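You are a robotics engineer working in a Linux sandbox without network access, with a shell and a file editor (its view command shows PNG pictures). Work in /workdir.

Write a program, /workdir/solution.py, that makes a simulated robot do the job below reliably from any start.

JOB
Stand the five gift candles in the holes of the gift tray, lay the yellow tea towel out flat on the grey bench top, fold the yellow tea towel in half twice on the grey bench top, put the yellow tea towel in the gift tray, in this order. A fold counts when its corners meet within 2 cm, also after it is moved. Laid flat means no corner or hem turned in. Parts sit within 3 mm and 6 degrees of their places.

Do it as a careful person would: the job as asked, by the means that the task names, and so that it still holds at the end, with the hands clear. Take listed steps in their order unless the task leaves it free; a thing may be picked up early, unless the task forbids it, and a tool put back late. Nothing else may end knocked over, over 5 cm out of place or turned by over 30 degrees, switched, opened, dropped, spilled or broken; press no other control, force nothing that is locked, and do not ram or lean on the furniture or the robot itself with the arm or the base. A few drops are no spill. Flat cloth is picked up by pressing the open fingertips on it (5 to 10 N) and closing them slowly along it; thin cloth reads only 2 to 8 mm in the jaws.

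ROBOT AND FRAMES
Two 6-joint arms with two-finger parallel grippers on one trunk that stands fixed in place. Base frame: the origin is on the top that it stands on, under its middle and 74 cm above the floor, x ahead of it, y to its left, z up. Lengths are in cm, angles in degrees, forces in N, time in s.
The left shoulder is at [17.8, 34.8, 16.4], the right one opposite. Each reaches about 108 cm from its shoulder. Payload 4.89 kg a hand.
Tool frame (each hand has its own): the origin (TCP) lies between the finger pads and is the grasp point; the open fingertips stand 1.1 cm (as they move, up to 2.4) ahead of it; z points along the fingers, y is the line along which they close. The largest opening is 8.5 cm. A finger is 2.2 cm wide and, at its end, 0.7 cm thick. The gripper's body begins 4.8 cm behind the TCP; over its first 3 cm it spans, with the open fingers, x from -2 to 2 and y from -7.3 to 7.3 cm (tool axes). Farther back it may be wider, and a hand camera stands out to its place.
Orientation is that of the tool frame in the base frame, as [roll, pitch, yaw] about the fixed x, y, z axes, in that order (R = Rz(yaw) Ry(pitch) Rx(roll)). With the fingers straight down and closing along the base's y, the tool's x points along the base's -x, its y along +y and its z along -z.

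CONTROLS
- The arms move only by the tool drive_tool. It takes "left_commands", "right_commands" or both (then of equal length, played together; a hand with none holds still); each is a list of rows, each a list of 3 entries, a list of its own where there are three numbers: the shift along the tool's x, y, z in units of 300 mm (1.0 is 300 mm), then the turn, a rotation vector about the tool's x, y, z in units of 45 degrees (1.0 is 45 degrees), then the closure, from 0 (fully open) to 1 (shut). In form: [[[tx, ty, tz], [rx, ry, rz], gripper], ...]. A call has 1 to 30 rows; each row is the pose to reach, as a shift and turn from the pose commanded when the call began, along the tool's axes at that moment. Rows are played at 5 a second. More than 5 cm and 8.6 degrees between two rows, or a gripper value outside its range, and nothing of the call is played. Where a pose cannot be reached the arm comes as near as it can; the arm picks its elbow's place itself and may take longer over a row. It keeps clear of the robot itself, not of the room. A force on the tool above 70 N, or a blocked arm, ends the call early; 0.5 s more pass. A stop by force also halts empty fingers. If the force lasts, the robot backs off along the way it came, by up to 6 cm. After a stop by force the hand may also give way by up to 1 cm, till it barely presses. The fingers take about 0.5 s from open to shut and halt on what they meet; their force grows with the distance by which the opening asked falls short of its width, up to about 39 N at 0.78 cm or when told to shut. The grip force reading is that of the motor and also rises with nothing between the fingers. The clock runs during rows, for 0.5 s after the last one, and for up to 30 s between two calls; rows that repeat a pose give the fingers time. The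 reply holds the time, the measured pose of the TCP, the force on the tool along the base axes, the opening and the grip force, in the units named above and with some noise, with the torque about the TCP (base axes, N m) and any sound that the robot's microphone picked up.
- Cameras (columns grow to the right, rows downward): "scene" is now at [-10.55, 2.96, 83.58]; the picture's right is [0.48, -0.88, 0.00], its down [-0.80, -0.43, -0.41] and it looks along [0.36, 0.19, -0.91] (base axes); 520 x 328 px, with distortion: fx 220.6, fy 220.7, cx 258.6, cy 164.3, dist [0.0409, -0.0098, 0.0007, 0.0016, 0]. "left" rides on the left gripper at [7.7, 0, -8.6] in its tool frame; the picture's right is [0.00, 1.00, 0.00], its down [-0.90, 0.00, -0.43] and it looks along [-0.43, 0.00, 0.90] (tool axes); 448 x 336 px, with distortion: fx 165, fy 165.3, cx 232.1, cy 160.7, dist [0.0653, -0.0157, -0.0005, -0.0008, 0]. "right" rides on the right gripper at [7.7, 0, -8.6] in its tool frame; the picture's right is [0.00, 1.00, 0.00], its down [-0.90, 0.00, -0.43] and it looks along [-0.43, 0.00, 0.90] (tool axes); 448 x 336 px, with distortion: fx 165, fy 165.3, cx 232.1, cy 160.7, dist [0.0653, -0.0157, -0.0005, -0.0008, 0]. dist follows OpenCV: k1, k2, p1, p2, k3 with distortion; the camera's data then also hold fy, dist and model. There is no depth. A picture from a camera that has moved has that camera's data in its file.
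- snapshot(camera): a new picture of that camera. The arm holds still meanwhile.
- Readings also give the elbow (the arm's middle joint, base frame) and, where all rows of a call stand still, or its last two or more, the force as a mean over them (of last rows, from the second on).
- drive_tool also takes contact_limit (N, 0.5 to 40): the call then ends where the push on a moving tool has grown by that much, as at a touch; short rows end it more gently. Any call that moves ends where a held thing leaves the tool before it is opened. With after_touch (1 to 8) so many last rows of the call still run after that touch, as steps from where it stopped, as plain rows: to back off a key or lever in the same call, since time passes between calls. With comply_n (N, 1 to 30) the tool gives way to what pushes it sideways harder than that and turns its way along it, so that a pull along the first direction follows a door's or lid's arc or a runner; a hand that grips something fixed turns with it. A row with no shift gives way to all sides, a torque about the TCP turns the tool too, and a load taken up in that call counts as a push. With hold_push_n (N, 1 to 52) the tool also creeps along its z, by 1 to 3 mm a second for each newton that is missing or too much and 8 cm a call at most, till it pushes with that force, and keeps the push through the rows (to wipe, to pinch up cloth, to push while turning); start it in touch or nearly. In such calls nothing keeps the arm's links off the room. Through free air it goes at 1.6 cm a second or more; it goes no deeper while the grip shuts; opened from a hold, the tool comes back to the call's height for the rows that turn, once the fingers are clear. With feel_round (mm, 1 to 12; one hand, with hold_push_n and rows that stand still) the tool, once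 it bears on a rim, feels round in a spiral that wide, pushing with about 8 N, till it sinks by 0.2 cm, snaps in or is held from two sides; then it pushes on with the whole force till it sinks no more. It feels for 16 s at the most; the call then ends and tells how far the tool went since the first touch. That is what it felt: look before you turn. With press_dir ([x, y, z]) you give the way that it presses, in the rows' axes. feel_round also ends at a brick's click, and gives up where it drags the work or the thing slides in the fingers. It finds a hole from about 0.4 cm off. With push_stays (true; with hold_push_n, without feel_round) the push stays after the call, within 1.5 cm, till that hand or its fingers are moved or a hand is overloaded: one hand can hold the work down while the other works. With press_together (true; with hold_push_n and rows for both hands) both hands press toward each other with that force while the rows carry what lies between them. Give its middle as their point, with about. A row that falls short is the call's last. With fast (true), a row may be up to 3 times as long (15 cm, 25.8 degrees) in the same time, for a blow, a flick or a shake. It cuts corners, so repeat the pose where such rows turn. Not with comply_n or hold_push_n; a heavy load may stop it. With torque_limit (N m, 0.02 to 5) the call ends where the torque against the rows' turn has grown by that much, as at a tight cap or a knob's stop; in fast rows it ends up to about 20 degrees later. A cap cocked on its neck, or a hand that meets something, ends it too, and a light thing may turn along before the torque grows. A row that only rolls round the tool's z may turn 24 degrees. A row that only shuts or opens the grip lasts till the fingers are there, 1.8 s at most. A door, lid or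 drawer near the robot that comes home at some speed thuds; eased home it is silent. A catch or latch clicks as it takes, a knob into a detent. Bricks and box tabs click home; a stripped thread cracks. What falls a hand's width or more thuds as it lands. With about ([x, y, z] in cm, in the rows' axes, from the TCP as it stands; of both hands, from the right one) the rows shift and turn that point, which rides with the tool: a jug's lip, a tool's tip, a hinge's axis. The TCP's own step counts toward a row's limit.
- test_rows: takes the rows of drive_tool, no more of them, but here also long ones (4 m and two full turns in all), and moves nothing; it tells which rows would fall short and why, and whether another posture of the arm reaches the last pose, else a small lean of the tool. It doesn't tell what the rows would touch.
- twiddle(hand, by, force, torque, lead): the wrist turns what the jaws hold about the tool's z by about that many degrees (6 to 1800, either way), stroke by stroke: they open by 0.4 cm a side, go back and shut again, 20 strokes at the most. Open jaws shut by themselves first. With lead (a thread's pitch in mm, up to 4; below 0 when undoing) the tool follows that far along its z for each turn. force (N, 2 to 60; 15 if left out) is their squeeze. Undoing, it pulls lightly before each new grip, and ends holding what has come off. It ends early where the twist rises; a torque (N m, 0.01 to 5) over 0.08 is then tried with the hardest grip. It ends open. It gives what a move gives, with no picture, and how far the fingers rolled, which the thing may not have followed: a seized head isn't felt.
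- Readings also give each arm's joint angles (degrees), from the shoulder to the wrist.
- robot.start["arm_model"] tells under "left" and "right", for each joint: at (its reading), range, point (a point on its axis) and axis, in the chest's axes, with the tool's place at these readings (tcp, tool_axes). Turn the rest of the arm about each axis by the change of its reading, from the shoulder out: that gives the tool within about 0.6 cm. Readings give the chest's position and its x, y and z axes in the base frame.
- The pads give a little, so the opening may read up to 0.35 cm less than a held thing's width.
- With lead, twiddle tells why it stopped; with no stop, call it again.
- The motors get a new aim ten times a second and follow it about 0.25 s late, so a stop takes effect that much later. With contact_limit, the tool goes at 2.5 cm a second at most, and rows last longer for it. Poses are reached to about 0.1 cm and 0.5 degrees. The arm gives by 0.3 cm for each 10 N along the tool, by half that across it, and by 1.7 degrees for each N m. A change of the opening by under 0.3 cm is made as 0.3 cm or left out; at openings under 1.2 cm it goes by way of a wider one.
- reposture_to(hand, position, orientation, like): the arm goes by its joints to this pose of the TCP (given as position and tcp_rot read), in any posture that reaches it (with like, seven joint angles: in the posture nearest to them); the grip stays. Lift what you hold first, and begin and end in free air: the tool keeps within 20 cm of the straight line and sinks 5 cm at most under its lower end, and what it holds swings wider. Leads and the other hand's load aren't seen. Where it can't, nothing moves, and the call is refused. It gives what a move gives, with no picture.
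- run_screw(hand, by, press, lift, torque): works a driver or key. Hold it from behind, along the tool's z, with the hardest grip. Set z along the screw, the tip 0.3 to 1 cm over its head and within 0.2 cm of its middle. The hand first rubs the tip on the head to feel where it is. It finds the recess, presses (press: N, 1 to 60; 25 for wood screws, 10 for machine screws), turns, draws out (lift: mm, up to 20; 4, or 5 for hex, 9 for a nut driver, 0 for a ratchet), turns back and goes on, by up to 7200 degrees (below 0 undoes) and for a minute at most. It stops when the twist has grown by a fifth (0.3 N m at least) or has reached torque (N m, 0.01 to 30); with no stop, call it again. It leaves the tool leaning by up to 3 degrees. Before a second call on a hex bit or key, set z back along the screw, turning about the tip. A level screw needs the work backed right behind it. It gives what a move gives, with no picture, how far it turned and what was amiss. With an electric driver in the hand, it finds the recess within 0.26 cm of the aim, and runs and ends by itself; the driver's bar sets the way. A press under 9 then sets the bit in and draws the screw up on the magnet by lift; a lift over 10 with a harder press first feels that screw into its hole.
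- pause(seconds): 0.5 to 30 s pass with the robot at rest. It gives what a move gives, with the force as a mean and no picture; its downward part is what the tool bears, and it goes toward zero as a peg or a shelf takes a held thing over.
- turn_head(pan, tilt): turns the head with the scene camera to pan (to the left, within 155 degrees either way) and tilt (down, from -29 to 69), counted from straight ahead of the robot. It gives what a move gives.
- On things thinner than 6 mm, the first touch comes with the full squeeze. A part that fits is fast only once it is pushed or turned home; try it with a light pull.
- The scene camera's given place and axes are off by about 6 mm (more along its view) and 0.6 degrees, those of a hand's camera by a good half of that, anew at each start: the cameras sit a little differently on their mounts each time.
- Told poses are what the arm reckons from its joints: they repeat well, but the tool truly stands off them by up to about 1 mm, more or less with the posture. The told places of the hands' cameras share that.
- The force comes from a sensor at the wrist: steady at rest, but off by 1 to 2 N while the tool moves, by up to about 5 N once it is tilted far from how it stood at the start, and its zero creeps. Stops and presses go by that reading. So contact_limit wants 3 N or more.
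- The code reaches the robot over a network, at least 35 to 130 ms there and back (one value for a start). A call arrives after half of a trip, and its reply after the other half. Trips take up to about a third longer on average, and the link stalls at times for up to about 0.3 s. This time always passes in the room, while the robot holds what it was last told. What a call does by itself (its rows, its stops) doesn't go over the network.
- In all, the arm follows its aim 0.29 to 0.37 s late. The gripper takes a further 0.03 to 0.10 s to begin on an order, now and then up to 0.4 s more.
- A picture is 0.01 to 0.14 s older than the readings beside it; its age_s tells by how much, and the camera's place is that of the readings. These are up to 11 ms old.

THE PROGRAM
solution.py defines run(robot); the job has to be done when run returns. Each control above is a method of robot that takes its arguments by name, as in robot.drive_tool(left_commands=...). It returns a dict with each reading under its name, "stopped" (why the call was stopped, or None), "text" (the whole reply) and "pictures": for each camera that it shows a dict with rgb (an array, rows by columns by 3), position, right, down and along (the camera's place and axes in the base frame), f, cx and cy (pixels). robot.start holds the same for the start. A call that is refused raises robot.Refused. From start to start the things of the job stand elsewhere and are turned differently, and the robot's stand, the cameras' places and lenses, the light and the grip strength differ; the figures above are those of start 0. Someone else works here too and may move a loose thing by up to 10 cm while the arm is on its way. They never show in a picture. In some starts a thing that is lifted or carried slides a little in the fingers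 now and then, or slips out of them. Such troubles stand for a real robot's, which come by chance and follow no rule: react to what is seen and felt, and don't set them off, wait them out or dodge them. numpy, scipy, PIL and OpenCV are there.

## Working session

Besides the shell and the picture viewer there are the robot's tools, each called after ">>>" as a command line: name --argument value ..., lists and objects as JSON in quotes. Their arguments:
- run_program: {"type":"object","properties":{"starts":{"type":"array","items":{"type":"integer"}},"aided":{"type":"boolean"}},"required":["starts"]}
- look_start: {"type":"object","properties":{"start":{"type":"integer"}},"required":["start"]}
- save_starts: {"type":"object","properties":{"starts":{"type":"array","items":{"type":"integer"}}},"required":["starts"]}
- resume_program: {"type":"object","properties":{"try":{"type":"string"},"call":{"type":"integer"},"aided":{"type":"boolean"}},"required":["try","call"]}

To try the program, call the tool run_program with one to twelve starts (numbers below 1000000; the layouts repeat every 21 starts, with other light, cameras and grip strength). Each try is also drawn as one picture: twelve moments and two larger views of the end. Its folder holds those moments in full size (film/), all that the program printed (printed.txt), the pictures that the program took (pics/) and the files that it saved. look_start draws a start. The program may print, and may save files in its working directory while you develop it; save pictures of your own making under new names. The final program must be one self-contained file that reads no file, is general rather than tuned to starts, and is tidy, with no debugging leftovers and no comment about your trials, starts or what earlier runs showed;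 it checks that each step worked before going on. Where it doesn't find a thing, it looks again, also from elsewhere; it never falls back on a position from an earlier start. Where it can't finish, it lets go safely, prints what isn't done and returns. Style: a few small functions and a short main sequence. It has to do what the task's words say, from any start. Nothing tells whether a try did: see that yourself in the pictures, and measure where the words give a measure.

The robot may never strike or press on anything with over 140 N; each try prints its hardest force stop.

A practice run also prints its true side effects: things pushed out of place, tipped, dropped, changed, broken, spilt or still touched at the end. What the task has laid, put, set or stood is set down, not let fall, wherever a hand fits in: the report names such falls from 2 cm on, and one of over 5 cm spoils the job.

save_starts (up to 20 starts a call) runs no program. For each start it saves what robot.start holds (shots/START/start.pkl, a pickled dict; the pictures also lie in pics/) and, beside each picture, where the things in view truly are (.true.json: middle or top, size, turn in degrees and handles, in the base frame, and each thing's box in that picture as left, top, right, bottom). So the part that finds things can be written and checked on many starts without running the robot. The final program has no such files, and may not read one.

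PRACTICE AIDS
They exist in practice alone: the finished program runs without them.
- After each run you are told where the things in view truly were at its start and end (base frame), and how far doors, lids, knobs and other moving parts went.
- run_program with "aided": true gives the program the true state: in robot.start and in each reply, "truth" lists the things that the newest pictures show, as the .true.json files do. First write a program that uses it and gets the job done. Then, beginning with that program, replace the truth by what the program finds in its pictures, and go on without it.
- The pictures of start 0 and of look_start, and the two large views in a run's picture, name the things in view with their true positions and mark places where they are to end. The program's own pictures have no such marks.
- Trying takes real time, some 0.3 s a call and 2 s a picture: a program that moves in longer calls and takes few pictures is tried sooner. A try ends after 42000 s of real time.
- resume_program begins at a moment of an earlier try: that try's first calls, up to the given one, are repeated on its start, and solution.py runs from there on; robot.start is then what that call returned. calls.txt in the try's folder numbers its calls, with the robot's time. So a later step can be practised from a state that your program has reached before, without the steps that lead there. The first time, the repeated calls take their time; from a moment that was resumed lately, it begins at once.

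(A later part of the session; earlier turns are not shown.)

View /workdir/v/a.png

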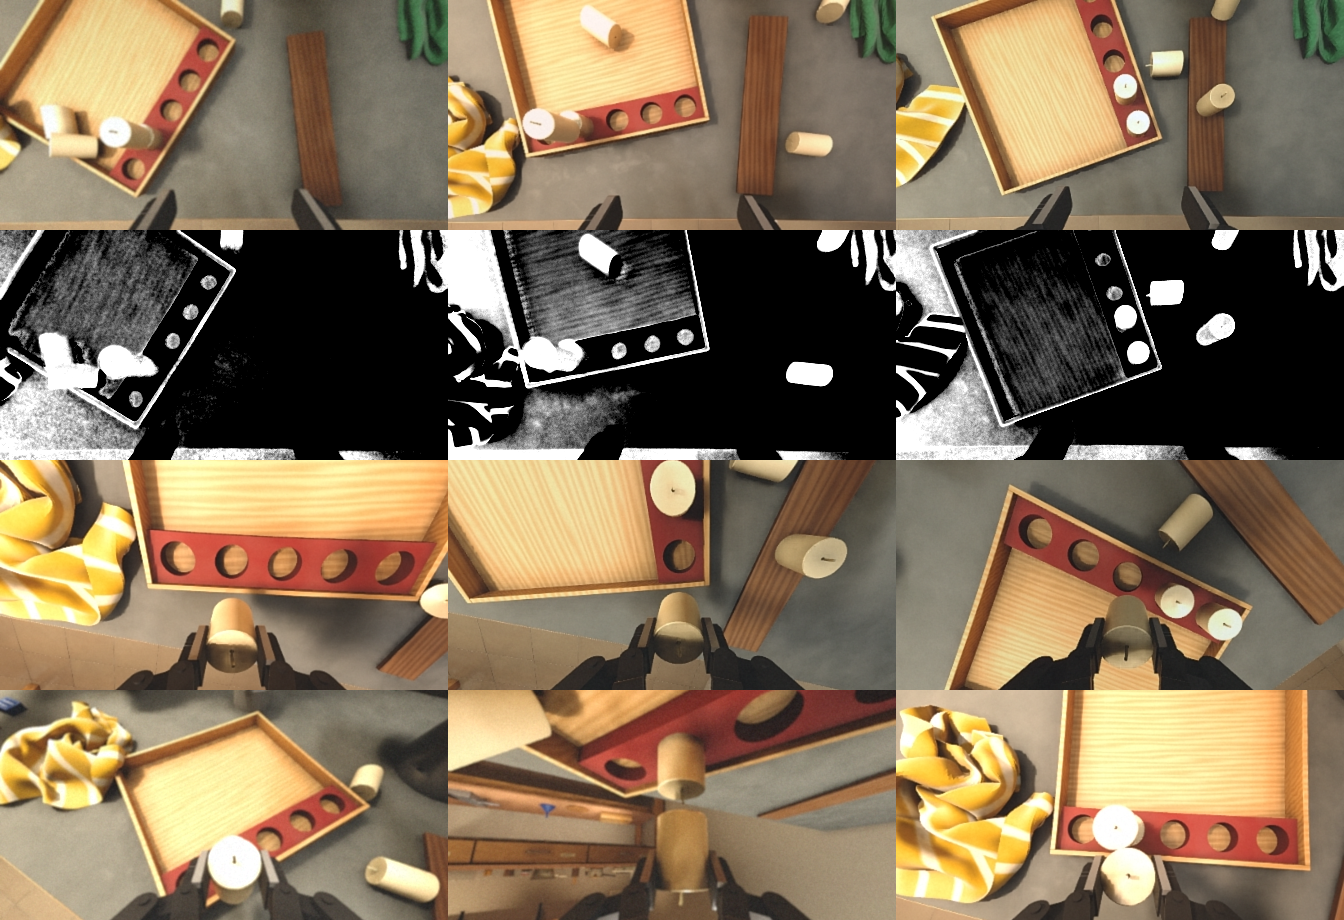

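```bash
cd /workdir && ls && wc -l src/* && cat mk.sh && cat src/a_core.py src/dbg.py src/b_vision.py
```

```text
__pycache__
dry.py
ds.py
inter.py
lg.py
lq.sh
mk.sh
mont.py
off.py
pics
runs
shots
solution.py
src
start0
sv.py
t1.py
t_seg.py
tab.py
v
zp.py
  213 src/a_core.py
   64 src/b_vision.py
  105 src/c_tray.py
   18 src/cam.py
  100 src/d_candle.py
  145 src/d_handle.py
   60 src/dbg.py
   14 src/e1.py
   24 src/e2.py
   23 src/e3.py
   45 src/e4.py
   27 src/e5.py
  307 src/e_towel.py
   28 src/kin.py
   24 src/kin0.py
   59 src/lib0.py
  193 src/old_towel.py
  248 src/old_towel2.py
   10 src/tray_stub.py
   19 src/x1.py
   25 src/x2.py
   14 src/x3.py
   22 src/x4.py
   25 src/x5.py
   35 src/x6.py
    6 src/x7.py
   23 src/x8.py
    7 src/x9.py
 1883 total
#!/bin/bash
cd /workdir/src; cat $(for m in "$@"; do echo $m.py; done) > ../solution.py; python3 -m py_compile ../solution.py
"""Stands five candles in the gift tray, then spreads and folds the tea towel and lays it in the tray.

Lengths are in cm, angles in degrees. A hand's pose is [x, y, z, lean_x, lean_y, yaw]: the fingers
point down and are turned by yaw, then the wrist is tipped toward (lean_x, lean_y).
"""
import contextlib
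import itertools

import cv2
import numpy as np
from numpy.linalg import norm
from scipy import ndimage, optimize
from scipy.spatial.transform import Rotation

HANDS = ("left", "right")
SIDE = {"left": 1, "right": -1}
UP = np.array([0.0, 0.0, 1.0])
BENCH_FRONT, BACK_WALL, LEFT_WALL = 55.0, -23.6, 83.0
CAMERA_ON_TOOL = np.array([7.7, 0.0, -8.6])
FULL_OPENING = 8.5


class Failed(Exception):
    """A step did not work."""


# ---------------------------------------------------------------- geometry

def heading(angle):
    return np.array([np.cos(np.radians(angle)), np.sin(np.radians(angle))])


def bearing(vector):
    return np.degrees(np.arctan2(vector[1], vector[0]))


def wrap(angle, period=360.0):
    return (angle + period / 2) % period - period / 2


def unit(vector):
    return vector / np.maximum(norm(vector, axis=-1, keepdims=True), 1e-9)


def pose_at(xy, z, yaw=0.0, lean=(0.0, 0.0)):
    return np.array([xy[0], xy[1], z, lean[0], lean[1], yaw], float)


def shifted(pose, shift):
    return pose + np.r_[shift, np.zeros(6 - len(shift))]


def at_height(pose, z):
    return shifted(pose, UP * (z - pose[2]))


def tool_axes(pose):
    lean = Rotation.from_rotvec([-pose[4], pose[3], 0], degrees=True)
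    return (lean * Rotation.from_euler("z", pose[5], degrees=True)).as_matrix() * [-1, 1, -1]


def pose_from(position, axes, near_yaw=0.0):
    back = -axes[:, 2]
    pose = pose_at(position, position[2], 0, unit(back[:2]) * bearing([back[2], norm(back[:2])]))
    turned = tool_axes(pose).T @ axes[:, 0]
    pose[5] = near_yaw + wrap(-bearing(turned) - near_yaw)
    return pose


def segment_distance(points, a, b):
    along = np.clip((points - a) @ (b - a) / ((b - a) @ (b - a)), 0, 1)
    return norm(points - a - along[..., None] * (b - a), axis=-1)


# ---------------------------------------------------------------- the robot

def rows_from(start, poses, openings):
    axes = tool_axes(start)
    return [[(axes.T @ (pose - start)[:3] / 30).tolist(),
             (Rotation.from_matrix(axes.T @ tool_axes(pose)).as_rotvec(degrees=True) / 45).tolist(),
             float(np.clip(1 - opening / FULL_OPENING, 0, 1))] for pose, opening in zip(poses, openings)]


class Rig:
    """The robot, driven by poses in the base frame."""

    def __init__(self, robot):
        self.robot, self.state = robot, robot.start
        self.yaw = dict.fromkeys(HANDS, 0.0)
        self.opening = {hand: min(self.width(hand), FULL_OPENING) for hand in HANDS}
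        self.mount = {camera: np.zeros(6) for camera in HANDS}
        self.base = {hand: np.add(robot.start["arm_model"][hand]["point"][0], robot.start["chest position"])
                     for hand in HANDS}

    def pose(self, hand):
        axes = Rotation.from_euler("xyz", self.state[hand + "_tcp_rot"], degrees=True).as_matrix()
        return pose_from(self.state[hand + "_position"], axes, self.yaw[hand])

    def width(self, hand):
        return self.state[hand + "_width"]

    def force(self, hand):
        return np.array(self.state[hand + "_wrist_force"])

    def pause(self, seconds):
        self.state = self.robot.pause(seconds=seconds)

    def picture(self, hand):
        reply = self.robot.snapshot(camera=hand)
        self.truth = reply.get("truth")  # dbg
        return remounted(dict(reply["pictures"][hand], hand=hand), self.mount[hand])

    def margin(self, hand, pose):
        """How far the arm is from its limits, from itself, the head's post and the walls."""
        mirror = np.array([1, -1 if hand == "left" else 1, 1])
        base, tcp = self.base[hand] * mirror, pose[:3] * mirror
        x, y, z = tool_axes(pose).T * mirror
        wrist = tcp - 24.2 * z
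        radius = norm((wrist - base)[:2])
        if radius < 15:
            return radius - 35
        out = np.r_[heading(bearing(wrist - base) - np.degrees(np.arcsin(13.4 / radius))), 0]
        side = np.array([-out[1], out[0], 0])
        link = unit(np.cross(z, side))
        forearm_end = wrist - 10 * link - 12.7 * side
        ahead, above = (forearm_end - base) @ out, (forearm_end - base)[2]
        reach = np.hypot(ahead, above)
        if not 13 < reach < 80:
            return min(reach - 13, 80 - reach) - 1
        shoulder = np.arctan2(ahead, above) - np.arccos((42.5 ** 2 + reach ** 2 - 39.2 ** 2) / (85 * reach))
        elbow = base + 42.5 * (np.sin(shoulder) * out + np.cos(shoulder) * UP)
        roll = bearing([-link @ x, np.cross(-link, x) @ z])
        parts = np.array([wrist - 11 * link, wrist, tcp - 12 * z, tcp - 5 * z + 3 * y, tcp - 5 * z - 3 * y,
                          tcp + z, tcp + 7.7 * x - 9.6 * z])
        radii = np.array([5.5, 5.0, 4.5, 3.0, 3.0, 3.0, 3.0])
        bodies = [(base * [1, 1, 0], base, 8.8), (base, base + 14 * side, 7.5),
                  (base + 13.8 * side, elbow + 13.8 * side, 6.5), (0 * UP, 85 * UP, 4.6)]
        gaps = [np.min(segment_distance(parts, a, b) - radii) - size for a, b, size in bodies]
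        walls = [min(elbow[0], (elbow + 19.5 * side)[0]) - 7.5 - BACK_WALL,
                 LEFT_WALL - 7 - max((np.array([forearm_end, wrist, parts[-1]]) * mirror)[:, 1])]
        limits = [80 - reach, reach - 13, (170 - abs(roll)) / 5, (0.96 - abs(z @ side)) * 50]
        return min(gaps + walls + limits)

    def stance(self, hand, pose, ways=range(0, 360, 20)):
        """The pose, tipped as little as gives the arm room, toward one of the bearings in `ways`."""
        for lean in (0, 10, 20, 30, 40, 50):
            options = [shifted(pose, np.r_[0, 0, 0, lean * heading(way)]) for way in (ways if lean else [0])]
            best = max(options, key=lambda option: self.margin(hand, option))
            if self.margin(hand, best) > 0.5:
                return best
        raise Failed(f"the {hand} hand can't reach {pose[:3].round()}")

    def route(self, hands, a, b, depth=3):
        """Poses of the hands that lead from a to b, tipped on the way where an arm would lack room."""
        between = np.linspace(a, b, 9)
        room = np.array([[self.margin(hand, pose) for hand, pose in zip(hands, poses)] for poses in between])
        lack = (np.minimum(room[[0, -1]].min(0) - 0.5, 0) - room).max(1)
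        if depth == 0 or lack.max() <= 0:
            return [b]
        via = np.array([self.stance(hand, pose) for hand, pose in zip(hands, between[lack.argmax()])])
        return self.route(hands, a, via, depth - 1) + self.route(hands, via, b, depth - 1)

    def move(self, paths, opening=None, step=4.0, least=1, settle=0, **options):
        """Drives hands through their poses together, `step` cm a row. True if the way was cut short."""
        hands = list(paths)
        points = [np.array([self.pose(hand) for hand in hands])]
        opened_by = 0
        for goal in np.stack([np.atleast_2d(path) for path in paths.values()], 1):
            for corner in self.route(hands, points[-1], goal):
                way = corner - points[-1]
                turn = norm(way[:, 3:5], axis=1) + abs(way[:, 5])
                count = max(least, norm(way[:, :3], axis=1).max() / step, turn.max() / 8.3)
                points.extend(np.linspace(points[-1], corner, int(np.ceil(count)) + 1)[1:])
            opened_by = opened_by or len(points) - 1
        points = np.array(points + points[-1:] * settle)
        check_path(self, paths, points)  # dbg
        openings = [np.interp(range(len(points)), [0, opened_by], [now, now if opening is None else opening])
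                    for now in map(self.opening.get, hands)]
        for first in range(1, len(points), 30):
            commands, part = {}, slice(first, first + 30)
            for k, hand in enumerate(hands):
                commands[hand + "_commands"] = rows_from(points[first - 1, k], points[part, k], openings[k][part])
                self.yaw[hand], self.opening[hand] = points[part, k, 5].mean(), openings[k][part][-1]
            self.state = self.robot.drive_tool(**commands, **options)
            log_move(self, paths)  # dbg
            if self.state["stopped"] or "out of reach" in self.state["text"]:
                return True
        return False

    def grip(self, hands, opening):
        self.move({hand: self.pose(hand) for hand in hands}, opening)


def finger_reach(opening):
    """How far the fingertips stand ahead of the TCP."""
    return 2.4 - 1.3 * (opening / FULL_OPENING) ** 2.6


def travel(rig, goals, opening=None):
    """Takes hands to their goals by a way that is clear of the things on the bench."""
    rig.move({hand: [rig.stance(hand, at_height(pose, max(pose[2], 13))) for pose in (rig.pose(hand), goal)] + [goal]
              for hand, goal in goals.items()}, opening, settle=1)


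def park(rig, *hands):
    travel(rig, {hand: pose_at((46, 26 if hand == "left" else -52), 22) for hand in hands})


def look_at(rig, hand, xy, height, yaw=0.0):
    """A picture straight down from this height, with xy in the part that the fingers leave free."""
    pose = pose_at(np.add(xy[:2], (3.3 + height / 3) * heading(yaw)), height - 11, yaw, 25 * heading(yaw))
    travel(rig, {hand: rig.stance(hand, pose)}, FULL_OPENING if rig.opening[hand] else 0)
    return rig.picture(hand)
import pickle, time
T0 = time.time()
def log(*a):
    with np.printoptions(precision=2, suppress=True, linewidth=200):
        print(*a, file=open('log.txt', 'a'))
def check_path(rig, paths, points):
    for k, hand in enumerate(paths):
        m = [rig.margin(hand, p) for p in points[1::2, k]]
        if min(m) < 0: log('   !! margin', hand, round(min(m), 1), points[1::2, k][int(np.argmin(m))])
def log_move(rig, paths):
    s = rig.state
    for h in paths:
        log(f"   . {rig.robot.n} t={s['time']} {h}", rig.pose(h), 'F', s[h + '_wrist_force'], 'w', s[h + '_width'], s[h + '_grip_force'])
    for line in s['text'].split('\n'):
        if not line.startswith(('time', 'left_', 'right_', 'chest', 'head', 'left joints', 'right joints', 'stops so', 'hardest', 'the hardest')) and 'hardest' not in line:
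            log('   !' if 'as much as was asked' in line else '   !!', line[:50] if 'as much as was asked' in line else line)
def truth(rig, name):
    return [t for t in (getattr(rig, 'truth', None) or []) if t['name'] == name and 'centre' in t]
def log_towel(rig, tag):
    t = truth(rig, 'yellow tea towel')
    log('#', tag, 'call', rig.robot.n, 't', rig.state['time'], 'real', round(time.time() - T0), *([t[0]['own_corners'], t[0]['lies_open'], t[0]['top_z']] if t else []))
NDUMP = [0]
def dump(name, rgb):
    cv2.imwrite(f'd{NDUMP[0]:03d}_{name}.png', np.ascontiguousarray(np.clip(rgb, 0, 255).astype(np.uint8)[:, :, ::-1])); NDUMP[0] += 1
def show_towel(rig, towel, tag, *marks):
    log_towel(rig, tag)
    v = towel.view; im = v.rgb.copy()
    cv2.polylines(im, [np.round(v.cells(towel.outline)).astype(np.int32)], True, (0, 0, 255), 1)
    for p in marks:
        cv2.drawMarker(im, tuple(np.round(v.cells(np.array(p))).astype(int).tolist()), (255, 0, 0), 0, 7)
    for t in truth(rig, 'yellow tea towel'):
        for c in t['own_corners']:
            cv2.circle(im, tuple(np.round(v.cells(np.array(c))).astype(int).tolist()), 3, (0, 255, 0), 1)
    log('  area', round(towel.area), *marks)
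    dump(tag, im[360:40:-1, 440:90:-1])
class Counted:
    def __init__(self, robot): self.r, self.n, self.start, self.Refused = robot, 0, robot.start, robot.Refused
    def __getattr__(self, name):
        def call(**k):
            self.n += 1
            return getattr(self.r, name)(**k)
        return call
def make_rig(robot):
    robot = Counted(robot)
    if 'arm_model' not in robot.start:
        robot.start = dict(robot.start, arm_model={'left': {'point': [[6, 42, 0]]}, 'right': {'point': [[6, -42, 0]]}})
    rig = Rig(robot); rig.truth = robot.start.get('truth')
    for h in HANDS:
        if rig.width(h) < 1.2: rig.opening[h] = 0
    return rig
def log_candle(rig, tag, *cs):
    T = truth(rig, 'gift candle'); out = []
    for c in cs:
        if T:
            t = min(T, key=lambda t: norm(t['centre'] - c.middle)); out += [(c.middle - t['centre']) @ tool_axes(rig.pose('left')), f"{c.tilt:.0f}:{t['tilt']} s{c.score:.2f}"]
        else: out += [c.middle, f"{c.tilt:.0f} s{c.score:.2f}"]
    if out: log(' ', tag, rig.robot.n, *out)
def keep(rig, pictures, **k):
    ps = [{a: b for a, b in p.items() if a != 'layers'} for p in (pictures if isinstance(pictures, list) else [pictures])]
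    pickle.dump(dict(pictures=ps, truth=rig.truth, pose=rig.pose('left'), n=rig.robot.n, **k), open('keep.pkl', 'ab'))


# ---------------------------------------------------------------- cameras

def remounted(picture, mount):
    """The picture with its camera shifted and turned by `mount`, in the camera's own axes."""
    axes = np.array([picture["right"], picture["down"], picture["along"]]).T
    right, down, along = (axes @ Rotation.from_rotvec(mount[3:], degrees=True).as_matrix()).T
    return dict(picture, position=picture["position"] + axes @ mount[:3], right=right, down=down, along=along)


def project(picture, points):
    """Pixels (column, row) of points in the base frame."""
    offset = points - picture["position"]
    depth = np.maximum(offset @ picture["along"], 1e-3)
    x, y = offset @ picture["right"] / depth, offset @ picture["down"] / depth
    k1, k2, p1, p2 = picture["dist"][:4]
    r2 = np.minimum(x * x + y * y, 4)
    gain = 1 + k1 * r2 + k2 * r2 * r2 + 2 * (p1 * y.clip(-2, 2) + p2 * x.clip(-2, 2))
    return np.stack([picture["f"] * (x * gain + p2 * r2) + picture["cx"],
                     picture["fy"] * (y * gain + p1 * r2) + picture["cy"]], -1)


def on_level(picture, points, z):
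    """Where the camera's lines of sight through the points meet the height z."""
    rays = points - picture["position"]
    return picture["position"] + rays * ((z - picture["position"][2]) / rays[..., 2:])


def sample(image, pixels):
    pixels = pixels.astype(np.float32)
    return cv2.remap(image.astype(np.float32), pixels[..., 0], pixels[..., 1], cv2.INTER_LINEAR)


def disc(radius):
    return cv2.getStructuringElement(cv2.MORPH_ELLIPSE, (2 * int(radius) + 1,) * 2)


class TopView:
    """A picture redrawn as a map of the bench at height z; rows run along x, columns along y."""
    ORIGIN, SIZE, SCALE = np.array([-10.0, -70.0]), (80, 150), 5

    def __init__(self, picture, z=0.0):
        self.picture, self.z = picture, z
        self.xy = np.moveaxis(np.indices(np.multiply(self.SIZE, self.SCALE)), 0, -1) / self.SCALE + self.ORIGIN
        self.pixels = project(picture, np.insert(self.xy, 2, z, axis=-1))
        self.rgb = sample(picture["rgb"], self.pixels)

    def cells(self, xy):
        return ((xy[..., :2] - self.ORIGIN) * self.SCALE)[..., ::-1]

    def covered_by(self, points):
        """The part of the map that a convex body with these corners hides."""
        hull = cv2.convexHull(self.cells(on_level(self.picture, points, self.z)).astype(np.int32))
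        return cv2.fillConvexPoly(np.zeros(self.rgb.shape[:2], np.uint8), hull, 1) > 0

    def bench_colour(self):
        high, low = self.rgb.max(-1), self.rgb.min(-1)
        grey = (low > 0.62 * high) & (high > 60) & (high < 235) & (self.xy[..., 0] < BENCH_FRONT - 1)
        return np.median(self.rgb[grey], axis=0) if grey.any() else np.full(3, 128.0)

    def balanced(self):
        """Colours scaled so that the bench is a neutral grey of about 1."""
        return (cv2.GaussianBlur(self.rgb, (0, 0), 0.8) + 1) / self.bench_colour()
```

```bash
cd /workdir && cat src/c_tray.py src/d_candle.py
```

```text
# ---------------------------------------------------------------- seeing the tray

TRAY_HALF, TRAY_HEIGHT, TRAY_FLOOR = np.array([15.0, 16.0]), 3.0, 0.5
FLOOR_MIDDLE, FLOOR_HALF = np.array([-2.9, 0.0]), np.array([11.5, 15.4])
HOLE_RADIUS = 2.05
HOLES = np.array([[11.5, 6.2 * k, 2.0] for k in range(-2, 3)])    # rims, in the tray's own frame


class Tray:
    def __init__(self, middle, yaw):
        self.middle, self.yaw = np.array(middle[:2], float), yaw
        self.axes = Rotation.from_euler("z", yaw, degrees=True).as_matrix()
        self.holes = self.points(HOLES)

    def points(self, local):
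        return np.asarray(local, float) @ self.axes.T + np.r_[self.middle, 0]

    def box(self, margin=0.0):
        return self.points(list(itertools.product(*np.outer(TRAY_HALF + margin, (-1, 1)), (0, TRAY_HEIGHT))))

    def distance(self, points):
        """How far points are beside the tray."""
        return norm(np.maximum(abs((points[..., :2] - self.middle) @ self.axes[:2, :2]) - TRAY_HALF, 0), axis=-1)

    def clearance(self, points):
        """How far points are from the tray's floor, strip and walls."""
        local = (points[..., :2] - self.middle) @ self.axes[:2, :2]
        to_strip = np.maximum(FLOOR_MIDDLE[0] + FLOOR_HALF[0] - local[..., 0], points[..., 2] - HOLES[0, 2])
        to_walls = np.maximum((TRAY_HALF - 0.6 - abs(local)).min(-1), points[..., 2] - TRAY_HEIGHT)
        return np.maximum(np.minimum.reduce([points[..., 2] - TRAY_FLOOR, to_strip, to_walls]), self.distance(points))


def find_hole(picture, guess):
    """The middle of a hole's rim near the guess, and whether it is plain to see."""
    ring = np.insert(heading(np.arange(0, 360, 10)).T, 2, 0, axis=1)
    for step in (0.3, 0.08, 0.02):
        places = guess + step * np.array(list(itertools.product(range(-4, 5), range(-4, 5), [0])))
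        inside, outside = (sample(picture["rgb"], project(picture, places[:, None] + (HOLE_RADIUS + more) * ring)) + 1
                           for more in (-0.2, 0.2))
        red = np.median(outside, axis=1, keepdims=True)
        unlike = np.minimum(norm(np.array([inside, outside]) - red, axis=-1) / norm(red, axis=-1), 0.4).mean(-1)
        best = np.argmax(unlike[0] - unlike[1])
        guess = places[best]
    picture["score"] = unlike[0, best] - unlike[1, best], redness(red[best, 0])  # dbg
    return guess, unlike[0, best] - unlike[1, best] > 0.05 and redness(red[best, 0]) > 0.25


def redness(rgb):
    return np.log(rgb + 6) @ [1, -2, 1]


def rough_tray(picture):
    """The tray's place, from its red strip and the side on which the wooden floor lies."""
    view = TopView(picture, HOLES[0, 2])
    red = (redness(view.rgb) > 0.4) & (view.rgb[..., 0] > 1.5 * view.rgb[..., 1]) & (abs(view.xy[..., 1] - 20) < 50)
    labels, count = ndimage.label(cv2.dilate(red.astype(np.uint8), disc(2 * view.SCALE)))
    if count:
        strip = view.xy[red & (labels == np.bincount(labels[red]).argmax())]
        middle, size, angle = cv2.minAreaRect(strip.astype(np.float32))
        picture["size"] = size  # dbg
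    if not count or abs(max(size) - 2 * FLOOR_HALF[1]) > 2.5 or not 4 < min(size) < 9:
        raise Failed("the tray is not in view")
    yaws = angle + (90 if size[0] > size[1] else 0) + np.array([0, 180])
    trays = [Tray(middle - HOLES[0, 0] * heading(yaw), wrap(yaw)) for yaw in yaws]
    return max(trays, key=lambda tray: np.sum(view.rgb[tray.distance(view.xy) == 0] @ [1, 0, -1]))


def fit_tray(tray, pictures, mounts=0):
    """The tray, and the errors of so many hand cameras' mounts, that agree best with the holes seen."""
    seen = [(picture, k, project(picture, place)) for picture in pictures for k, hole in enumerate(tray.holes)
            for place, plain in [find_hole(picture, hole)] if plain]

    def unpack(change):
        return Tray(tray.middle + change[:2], tray.yaw + change[2]), dict(zip(HANDS, change[3:].reshape(-1, 6)))

    def misses(change):
        moved, mount = unpack(change)
        pixels = [project(remounted(picture, mount.get(picture["hand"], np.zeros(6))), moved.holes[k]) - pixel
                  for picture, k, pixel in seen]
        return np.concatenate([change[:3], change[3:] / 0.3, np.ravel(pixels) / 0.3])

    return unpack(optimize.least_squares(misses, np.zeros(3 + 6 * mounts), loss="cauchy", f_scale=2).x)


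def locate_tray(rig):
    """The tray and the picture that shows it; looks from several places if need be."""
    for xy, height in (((31, 20), 44), ((38, 10), 55), ((26, 28), 55)):
        picture = look_at(rig, "left", xy, height)
        with contextlib.suppress(Failed):
            return fit_tray(rough_tray(picture), [picture])[0], picture
    raise Failed("the tray can't be found")


def calibrate(rig):
    """Finds how the hand cameras sit on their mounts, from views of the holes."""
    park(rig, "right")
    tray, overview = locate_tray(rig)
    pictures = [overview] + [look_at(rig, "left", tray.holes[2], 30, yaw) for yaw in (-70, 0, 60)]
    travel(rig, {"left": pose_at((45, 58), 25)})
    pictures += [look_at(rig, "right", tray.holes[2], height, yaw) for height, yaw in ((32, -80), (32, -10))]
    pictures.append(look_at(rig, "right", (32, 0), 54))
    park(rig, "right")
    rig.mount = fit_tray(tray, pictures, mounts=2)[1]


# ---------------------------------------------------------------- seeing the candles

CANDLE_RADIUS, CANDLE_HALF = 1.9, 2.6
GLOW = 0.3          # pixels by which a bright edge seems to stand out
RANDOM = np.random.default_rng(0)


class Candle:
    """A candle's middle, its axis toward the wick, and how well the pictures bear that out."""

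    def __init__(self, middle, axis, score=0.0):
        self.middle, self.axis, self.score = middle, axis, score
        self.tilt = np.degrees(np.arccos(np.clip(axis[2], -1, 1)))

    def clearance(self, points):
        along = (points - self.middle) @ self.axis
        across = norm(points - self.middle - along[..., None] * self.axis, axis=-1)
        return np.maximum(across - CANDLE_RADIUS, abs(along) - CANDLE_HALF)


def with_wax(picture):
    """Adds layers to the picture: its colours on a log scale, and how like wax each pixel is."""
    logs = np.log((cv2.GaussianBlur(picture["rgb"], (0, 0), 0.6) + 1.0) / TopView(picture).bench_colour())
    red, green, blue = np.moveaxis(logs, -1, 0)
    yellow = green - blue
    not_bench, not_board = (yellow + 0.5 * green - 0.16) / 0.1, (0.08 - red + green + 0.6 * yellow.clip(0)) / 0.08
    not_tray = (0.38 - yellow - 0.25 * green.clip(0)) / 0.1
    wax = np.clip(0.5 + np.minimum.reduce([not_bench, not_board, not_tray]), 0, 1)
    return dict(picture, layers=np.dstack([logs, wax]).astype(np.float32))


def candle_edges(eye, middles, axes, grow):
    """For each cylinder, points on its outline as seen from the eye, then on the near rim of its visible end."""
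    radius, half = CANDLE_RADIUS + grow, CANDLE_HALF + grow
    ahead = np.sum((eye - middles) * axes, -1, keepdims=True)
    across = eye - middles - ahead * axes
    tangent = np.arccos(np.minimum(radius / norm(across, axis=-1, keepdims=True), 1))
    spread, ones = np.linspace(-0.9, 0.9, 10), np.ones((len(middles), 10))
    near_arc, far_arc = tangent * spread, np.pi + (np.pi - tangent) * spread
    angle = np.hstack([tangent * ones, -tangent * ones, near_arc, np.where(abs(ahead) > half, far_arc, near_arc), near_arc])
    along = np.sign(ahead) * np.hstack([half * spread * ones] * 2 + [-half * ones, half * ones, (CANDLE_HALF - grow) * ones])
    around = np.cos(angle)[..., None] * unit(across)[:, None] + np.sin(angle)[..., None] * np.cross(axes, unit(across))[:, None]
    return middles[:, None] + along[..., None] * axes[:, None] + radius * around


def candle_scores(picture, middles, axes, band=1.2):
    eye = picture["position"]
    inside, outside = (sample(picture["layers"], project(picture, candle_edges(eye, middles, axes, grow)))
                       for grow in np.add(GLOW, (-band, band)) * norm(middles[0] - eye) / picture["f"])
    step = np.tanh(norm((inside - outside)[..., :3], axis=-1) / 0.8) * (0.3 + 0.7 * inside[..., 3])
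    return (step.mean(1) + (inside - outside)[:, :40, 3].mean(1)) / 2


def fit_candle(pictures, guess, shift=1.0, turn=0.3):
    """The cylinder near the guess whose edges agree best with the pictures."""
    tries = np.r_[guess.middle, guess.axis] + RANDOM.normal(size=(700, 6)) * np.repeat([shift, turn], 3)
    for band in (3.5, 3, 2.5, 2, 1.7, 1.4, 1.2, 1.2, 1.2):
        tries[:, 3:] = unit(tries[:, 3:])
        scores = np.array([candle_scores(picture, tries[:, :3], tries[:, 3:], band) for picture in pictures])
        order = np.argsort(-scores.sum(0))
        best = tries[order[:20]]
        best[:, 3:] *= np.sign(best[:, 3:] @ best[0, 3:])[:, None]
        tries = best.repeat(12, 0) + RANDOM.multivariate_normal(np.zeros(6), 0.6 * np.cov(best.T) + 1e-4 * np.eye(6), 240)
    return Candle(best[:5, :3].mean(0), unit(best[:5, 3:].mean(0)), np.sort(scores[:, order[0]])[-2:].min())


def wick_evidence(picture, middle, axis):
    """Above zero if a thin line stands out from this end of the candle, below zero if the end is seen bare."""
    wick = middle + np.outer(CANDLE_HALF + np.linspace(0.3, 0.8, 6), axis)
    sight = unit(picture["position"] - wick[0])
    lines = wick + np.linspace(-0.6, 0.6, 13)[:, None, None] * unit(np.cross(sight, axis))
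    shade, wax = sample(picture["layers"], project(picture, lines)).T[1::2]
    ridge = np.median(shade[:, 3:-3] - shade[:, :-6], 0) * np.median(shade[:, 3:-3] - shade[:, 6:], 0)
    return (np.sqrt(ridge.clip(0).max()) - 0.05 * wax.mean() * (sight @ axis > 0.3)) * (-0.2 < sight @ axis < 0.87)


def wick_up(pictures, candle):
    """The candle with its axis toward the wick."""
    ends = [sum(wick_evidence(picture, candle.middle, axis) for picture in pictures) + 0.06 * axis[2]
            for axis in (candle.axis, -candle.axis)]
    candle.wick = ends  # dbg
    return Candle(candle.middle, candle.axis * (1 if ends[0] > ends[1] else -1), candle.score)


def find_candles(pictures):
    grid = np.moveaxis(np.mgrid[6:BENCH_FRONT:0.5, -15:70:0.5, 2:3.6:0.75], 0, -1).reshape(-1, 510, 3)
    waxy = np.sort([sample(cv2.GaussianBlur(picture["layers"][..., 3], (0, 0), 4), project(picture, grid))
                    for picture in pictures], axis=0)[-2:].prod(0).ravel()
    grid, candles = grid.reshape(-1, 3), []
    for _ in range(20):
        if waxy.max() < 0.2:
            break
        seed = grid[waxy.argmax()]
        candle = fit_candle(pictures, Candle(seed, UP), 0.8, 3)
        waxy[(norm(grid - seed, axis=1) < 2.5) | (candle.clearance(grid) < 1.6)] = 0
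        if candle.score > 0.5 and all(norm(candle.middle - other.middle) > 3 for other in candles):
            candles.append(candle)
    return sorted(candles, key=lambda candle: -candle.score)[:len(HOLES)]
```

```bash
cd /workdir && cat src/d_handle.py src/x9.py src/x6.py src/x7.py
```

```text
# ---------------------------------------------------------------- moving the candles

GRASP_OPENING, RELEASE_OPENING = 6.2, 5.2
# A hold is the slant of the fingers to the candle's axis, and how far from its middle toward the wick they close.
HOLDS = [*itertools.product((0, 15, -15, 30, -30, 45, -45, 53, -53), [1.5]),
         *itertools.product((70, -70, 90, -90, 115, -115, 135, -135), (0, 1.4, -1.4))]


def hand_points(opening):
    """Points on the surface of the gripper and its camera, in the tool's frame."""
    half, tip = opening / 2, finger_reach(opening)
    sections = [(0, 1.1, half, tip), (0, 1.1, half + 0.8, tip), (0, 1.1, half + 1, tip - 1.8), (0, 1.3, half + 1.7, tip - 3.6),
                (0, 1.5, half + 3.1, tip - 5.1), (0, 2, 2, -4.8), (0, 2, 7, -7), (0, 3.8, 3, -9), (0, 4.5, 4.5, -14),
                (7.7, 1.5, 0, -8.4), (8.3, 2, 4, -9.8)]
    return np.array([(x + a * thick, b * wide, z) for x, thick, wide, z in sections for a in (-1, 0, 1) for b in (-1, 1)])


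def backed_off(pose):
    return shifted(pose, 7 * unit(UP - tool_axes(pose)[:, 2]))


def best_pose(rig, candle, hold, obstacles, opening):
    """The best pose that gives this hold on a candle, and how good it is."""
    level = unit(np.cross(candle.axis + (1e-3, 0, 0), UP))
    options = [(-np.inf, None)]
    for across in Rotation.from_rotvec(np.outer(range(0, 360, 15), candle.axis), degrees=True).apply(level):
        along = -heading(hold[0]) @ [candle.axis, np.cross(across, candle.axis)]
        if along[2] > -0.55:
            continue
        axes = np.array([np.cross(across, along), across, along]).T
        pose = pose_from(candle.middle + hold[1] * candle.axis - along, axes, 15)
        points = pose[:3] + hand_points(opening) @ axes.T
        clear = min([points[:, 2].min() - 0.1] + [thing.clearance(points).min() for thing in obstacles])
        room = min(rig.margin("left", pose), rig.margin("left", backed_off(pose))) if clear > 0.1 else 0
        if room > 0.2:
            crowding = np.max(np.minimum(abs(points[:, 1] - 30) - 29, 13 - points[:, 2])).clip(0)
            ease = min(clear, 0.8) + min(room, 3) / 3 - 0.15 * crowding - 2 * abs(across[2]) - 2 * along[2]
            options.append((ease - abs(pose[5] - 15) / 500, pose))
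    return max(options, key=lambda option: option[0])


def best_setting(rig, tray, holes, hold, candles):
    """Where a candle in this hold is best put: in a hole, else upright or else lying on the tray's floor."""
    spots = [tray.points([*FLOOR_MIDDLE, 0])[:2] + shift for shift in ((3, 0), (-3, -4), (-3, 4))]
    if abs(hold[0]) > 60:
        goals = [(-6, Candle(np.r_[xy, TRAY_FLOOR + CANDLE_RADIUS], np.r_[heading(way), 0])) for xy in spots for way in (0, 50)]
    else:
        goals = [(worth, Candle(np.r_[xy[:2], TRAY_FLOOR + CANDLE_HALF], UP))
                 for worth, places in ((0, holes), (-3, spots)) for xy in places]
    options = [(-np.inf, None, None)]
    for worth, goal in goals:
        if all(other.clearance(goal.middle) > CANDLE_HALF + 0.5 for other in candles):
            ease, pose = best_pose(rig, goal, hold, [tray, *candles], RELEASE_OPENING)
            options.append((worth + ease, pose, goal))
    return max(options, key=lambda option: option[0])


def plan_candle(rig, tray, holes, candles, loose, misses):
    """The candle to move next and the hold for it; tries that have missed count against them."""
    settings = {hold: best_setting(rig, tray, holes, hold, [c for c in candles if c not in loose])[0] for hold in HOLDS}
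    options = [(-np.inf, None, None)]
    for candle, hold in itertools.product(loose, HOLDS):
        ease = best_pose(rig, candle, hold, [tray] + [c for c in candles if c is not candle], GRASP_OPENING)[0]
        missed = sum(1 + 2 * (hold == tried) for place, tried in misses if norm(place - candle.middle) < 2)
        options.append((ease + settings[hold] - missed, candle, hold))
    ease, candle, hold = max(options, key=lambda option: option[0])
    if candle is None:
        raise Failed("no loose candle can be seen and reached")
    log("plan", candle.middle, round(candle.tilt), "hold", hold, round(ease, 1))  # dbg
    return candle, hold


def check_held(rig):
    if abs(rig.width("left") - 2 * CANDLE_RADIUS) > 0.6:
        raise Failed("the candle is not in the fingers")


def pick_candle(rig, pictures, candle, hold, obstacles):
    """Looks again from close by, takes the candle and lifts it."""
    travel(rig, {"left": backed_off(best_pose(rig, candle, hold, obstacles, GRASP_OPENING)[1])}, GRASP_OPENING)
    close = with_wax(rig.picture("left"))
    seen = wick_up([*pictures, close], fit_candle([*pictures, close, close], candle, 0.3, 0.08))
    log_candle(rig, "pick", candle, seen); log("  close score", candle_scores(close, seen.middle[None], seen.axis[None], 2))  # dbg
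    if candle_scores(close, seen.middle[None], seen.axis[None], 2)[0] < 0.4 or seen.axis @ candle.axis < 0.9:
        raise Failed("the candle is not as it was")
    pose = best_pose(rig, Candle(seen.middle, UP) if seen.tilt < 7 else seen, hold, obstacles, GRASP_OPENING)[1]
    if pose is None or rig.move({"left": backed_off(pose)}) or rig.move({"left": pose}, step=0.5, contact_limit=8):
        raise Failed("the way to the candle is blocked")
    rig.move({"left": pose}, 0, least=4, settle=1)
    rig.move({"left": backed_off(pose)}, step=1.5)
    check_held(rig)


def settle_in(rig, pose):
    """Lowers the candle to its pose, feeling for the hole if it lands on the rim. True if it got there."""
    rig.move({"left": shifted(pose, 2.4 * UP)}, step=1.5)
    rig.move({"left": shifted(pose, -0.3 * UP)}, step=0.2, contact_limit=4)
    log_candle(rig, "down"); log("  above", rig.pose("left")[2] - pose[2], rig.force("left"))  # dbg
    if rig.pose("left")[2] > pose[2] + 0.8:
        down = (-UP @ tool_axes(pose)).tolist()
        rig.move({"left": rig.pose("left")}, least=5, hold_push_n=8, feel_round=6, press_dir=down)
    return rig.pose("left")[2] < pose[2] + 0.8


def set_candle(rig, tray, holes, hold, others):
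    _, pose, goal = best_setting(rig, tray, holes, hold, others)
    log("  goal", goal.middle, goal.axis, pose)  # dbg
    hover = shifted(pose, 7.5 * UP - 4 * (hold[0] > -20) * unit(tool_axes(pose)[:, 0] * (1, 1, 0)))
    travel(rig, {"left": hover if rig.margin("left", hover) > 0.2 else backed_off(pose)})
    check_held(rig)
    picture = with_wax(rig.picture("left"))
    meant = Candle(goal.middle + (rig.pose("left") - pose)[:3], goal.axis)
    held = fit_candle([picture], meant, 0.3, 0.1)
    log_candle(rig, "held", meant, held); log("  hole", find_hole(picture, np.r_[goal.middle[:2], 2])[0] - goal.middle, picture["score"]); keep(rig, picture, meant=vars(meant), goal=goal.middle, hold=hold)  # dbg
    rig.move({"left": shifted(pose, 6.5 * UP)})
    settle_in(rig, pose)
    rig.move({"left": rig.pose("left")}, RELEASE_OPENING, settle=1)
    rig.move({"left": backed_off(rig.pose("left"))}, step=1.5)


def stand_candles(rig):
    misses = []
    for _ in range(12):
        tray, overview = locate_tray(rig)
        pictures = [with_wax(picture) for picture in
                    [overview] + [look_at(rig, "left", xy, 32) for xy in ((34, 30), (21, 44), (36, 56))]]
        tray = fit_tray(tray, pictures)[0]
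        candles = [wick_up(pictures, candle) for candle in find_candles(pictures)]
        seated = [c for c in candles if c.tilt < 10 and norm(tray.holes + 1.1 * UP - c.middle, axis=1).min() < 0.8]
        holes = [hole for hole in tray.holes if all(norm((hole - c.middle)[:2]) > 1 for c in seated)]
        log("# survey", rig.robot.n, rig.state["time"], tray.middle, round(tray.yaw, 1), len(seated), np.array([c.score for c in candles])); keep(rig, pictures)  # dbg
        if not holes:
            return tray
        try:
            candle, hold = plan_candle(rig, tray, holes, candles, [c for c in candles if c not in seated], misses)
            misses.append((candle.middle, hold))
            others = [c for c in candles if c is not candle]
            pick_candle(rig, pictures, candle, hold, [tray, *others])
            set_candle(rig, tray, holes, hold, others)
        except Failed as trouble:
            log("TROUBLE", trouble)  # dbg
            rig.move({"left": backed_off(rig.pose("left"))}, GRASP_OPENING)
    raise Failed("not all candles stand in their holes")
def run(robot):
    rig = make_rig(robot)
    try:
        calibrate(rig); log('mount', rig.mount)
        stand_candles(rig)
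    except Failed as e:
        log('FAILED', e)
def slide_tray(rig, tray, goal):
    ways = []
    for x, y, turn in ((-14.7, 0, 90), (-1, 15.7, 0), (-1, -15.7, 0)):
        yaw = wrap(tray.yaw + turn, 180)
        ways.append([pose_at(t.points([x, y, 0]), 3.4, yaw + wrap(t.yaw - tray.yaw)) for t in (tray, goal)])
    start, end = max(ways, key=lambda way: min(min(rig.margin('left', at_height(p, z)) for p in way for z in (3.4, 10)), 1) * 20 + way[0][1])
    rig.move({'left': [rig.stance('left', at_height(start, 12)), start]}, 3.0)
    rig.grip(['left'], 0)
    rig.move({'left': end}, step=0.8, least=int(abs(end - start)[5] / 3) + 1)
    log('torque', rig.state['left_torque'])
    rig.grip(['left'], 3); rig.move({'left': rig.stance('left', at_height(rig.pose('left'), 12))})
def true_tray(rig):
    t = truth(rig, 'gift tray')[0]; log('tray', t['centre'], t['yaw']); return Tray(t['centre'], t['yaw'])
def finish(rig, tray, stage=0):
    if stage <= 0: spread_towel(rig, tray); log('STAGE flat', rig.robot.n)
    if stage <= 1: fold(rig, tray, TOWEL_LENGTH); log('STAGE fold1', rig.robot.n)
    if stage <= 2:
        towel = survey_towel(rig, tray); towel.misfit(TOWEL_LENGTH / 2, TOWEL_WIDTH)
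        turn_folded(rig, towel)
    if stage <= 3: fold(rig, tray, TOWEL_WIDTH); log('STAGE fold2', rig.robot.n)
    survey_towel(rig, tray).misfit(TOWEL_WIDTH / 2, TOWEL_LENGTH / 2)
    put_in_tray(rig, tray)
    park(rig, 'left', 'right'); p = look_down(rig, 'left', (40, 20), 40); log_towel(rig, 'STAGE tray'); true_tray(rig)
    dump('tray', TopView(p, 1).rgb[360:40:-1, 640:290:-1])
def run(robot):
    rig = make_rig(robot); tray = true_tray(rig)
    try:
        park(rig, 'right'); park(rig, 'left')
        yaw = round(tray.yaw / 90) * 90
        goal = Tray((np.clip(tray.middle[0] + 3, 34, 37), 20 if yaw % 180 else 21), yaw); log('goal', goal.middle, yaw)
        slide_tray(rig, tray, goal)
        look_down(rig, 'left', (40, 20), 40); tray = true_tray(rig)
        finish(rig, tray)
    except Failed as e:
        log('FAILED', e); rig.picture('right'); log_towel(rig, 'end')
def run(robot):
    rig = make_rig(robot); tray = Tray((34, 20), 90)
    try:
        finish(rig, tray, 1)
    except Failed as e:
        log('FAILED', e); rig.picture('right'); log_towel(rig, 'end')
```

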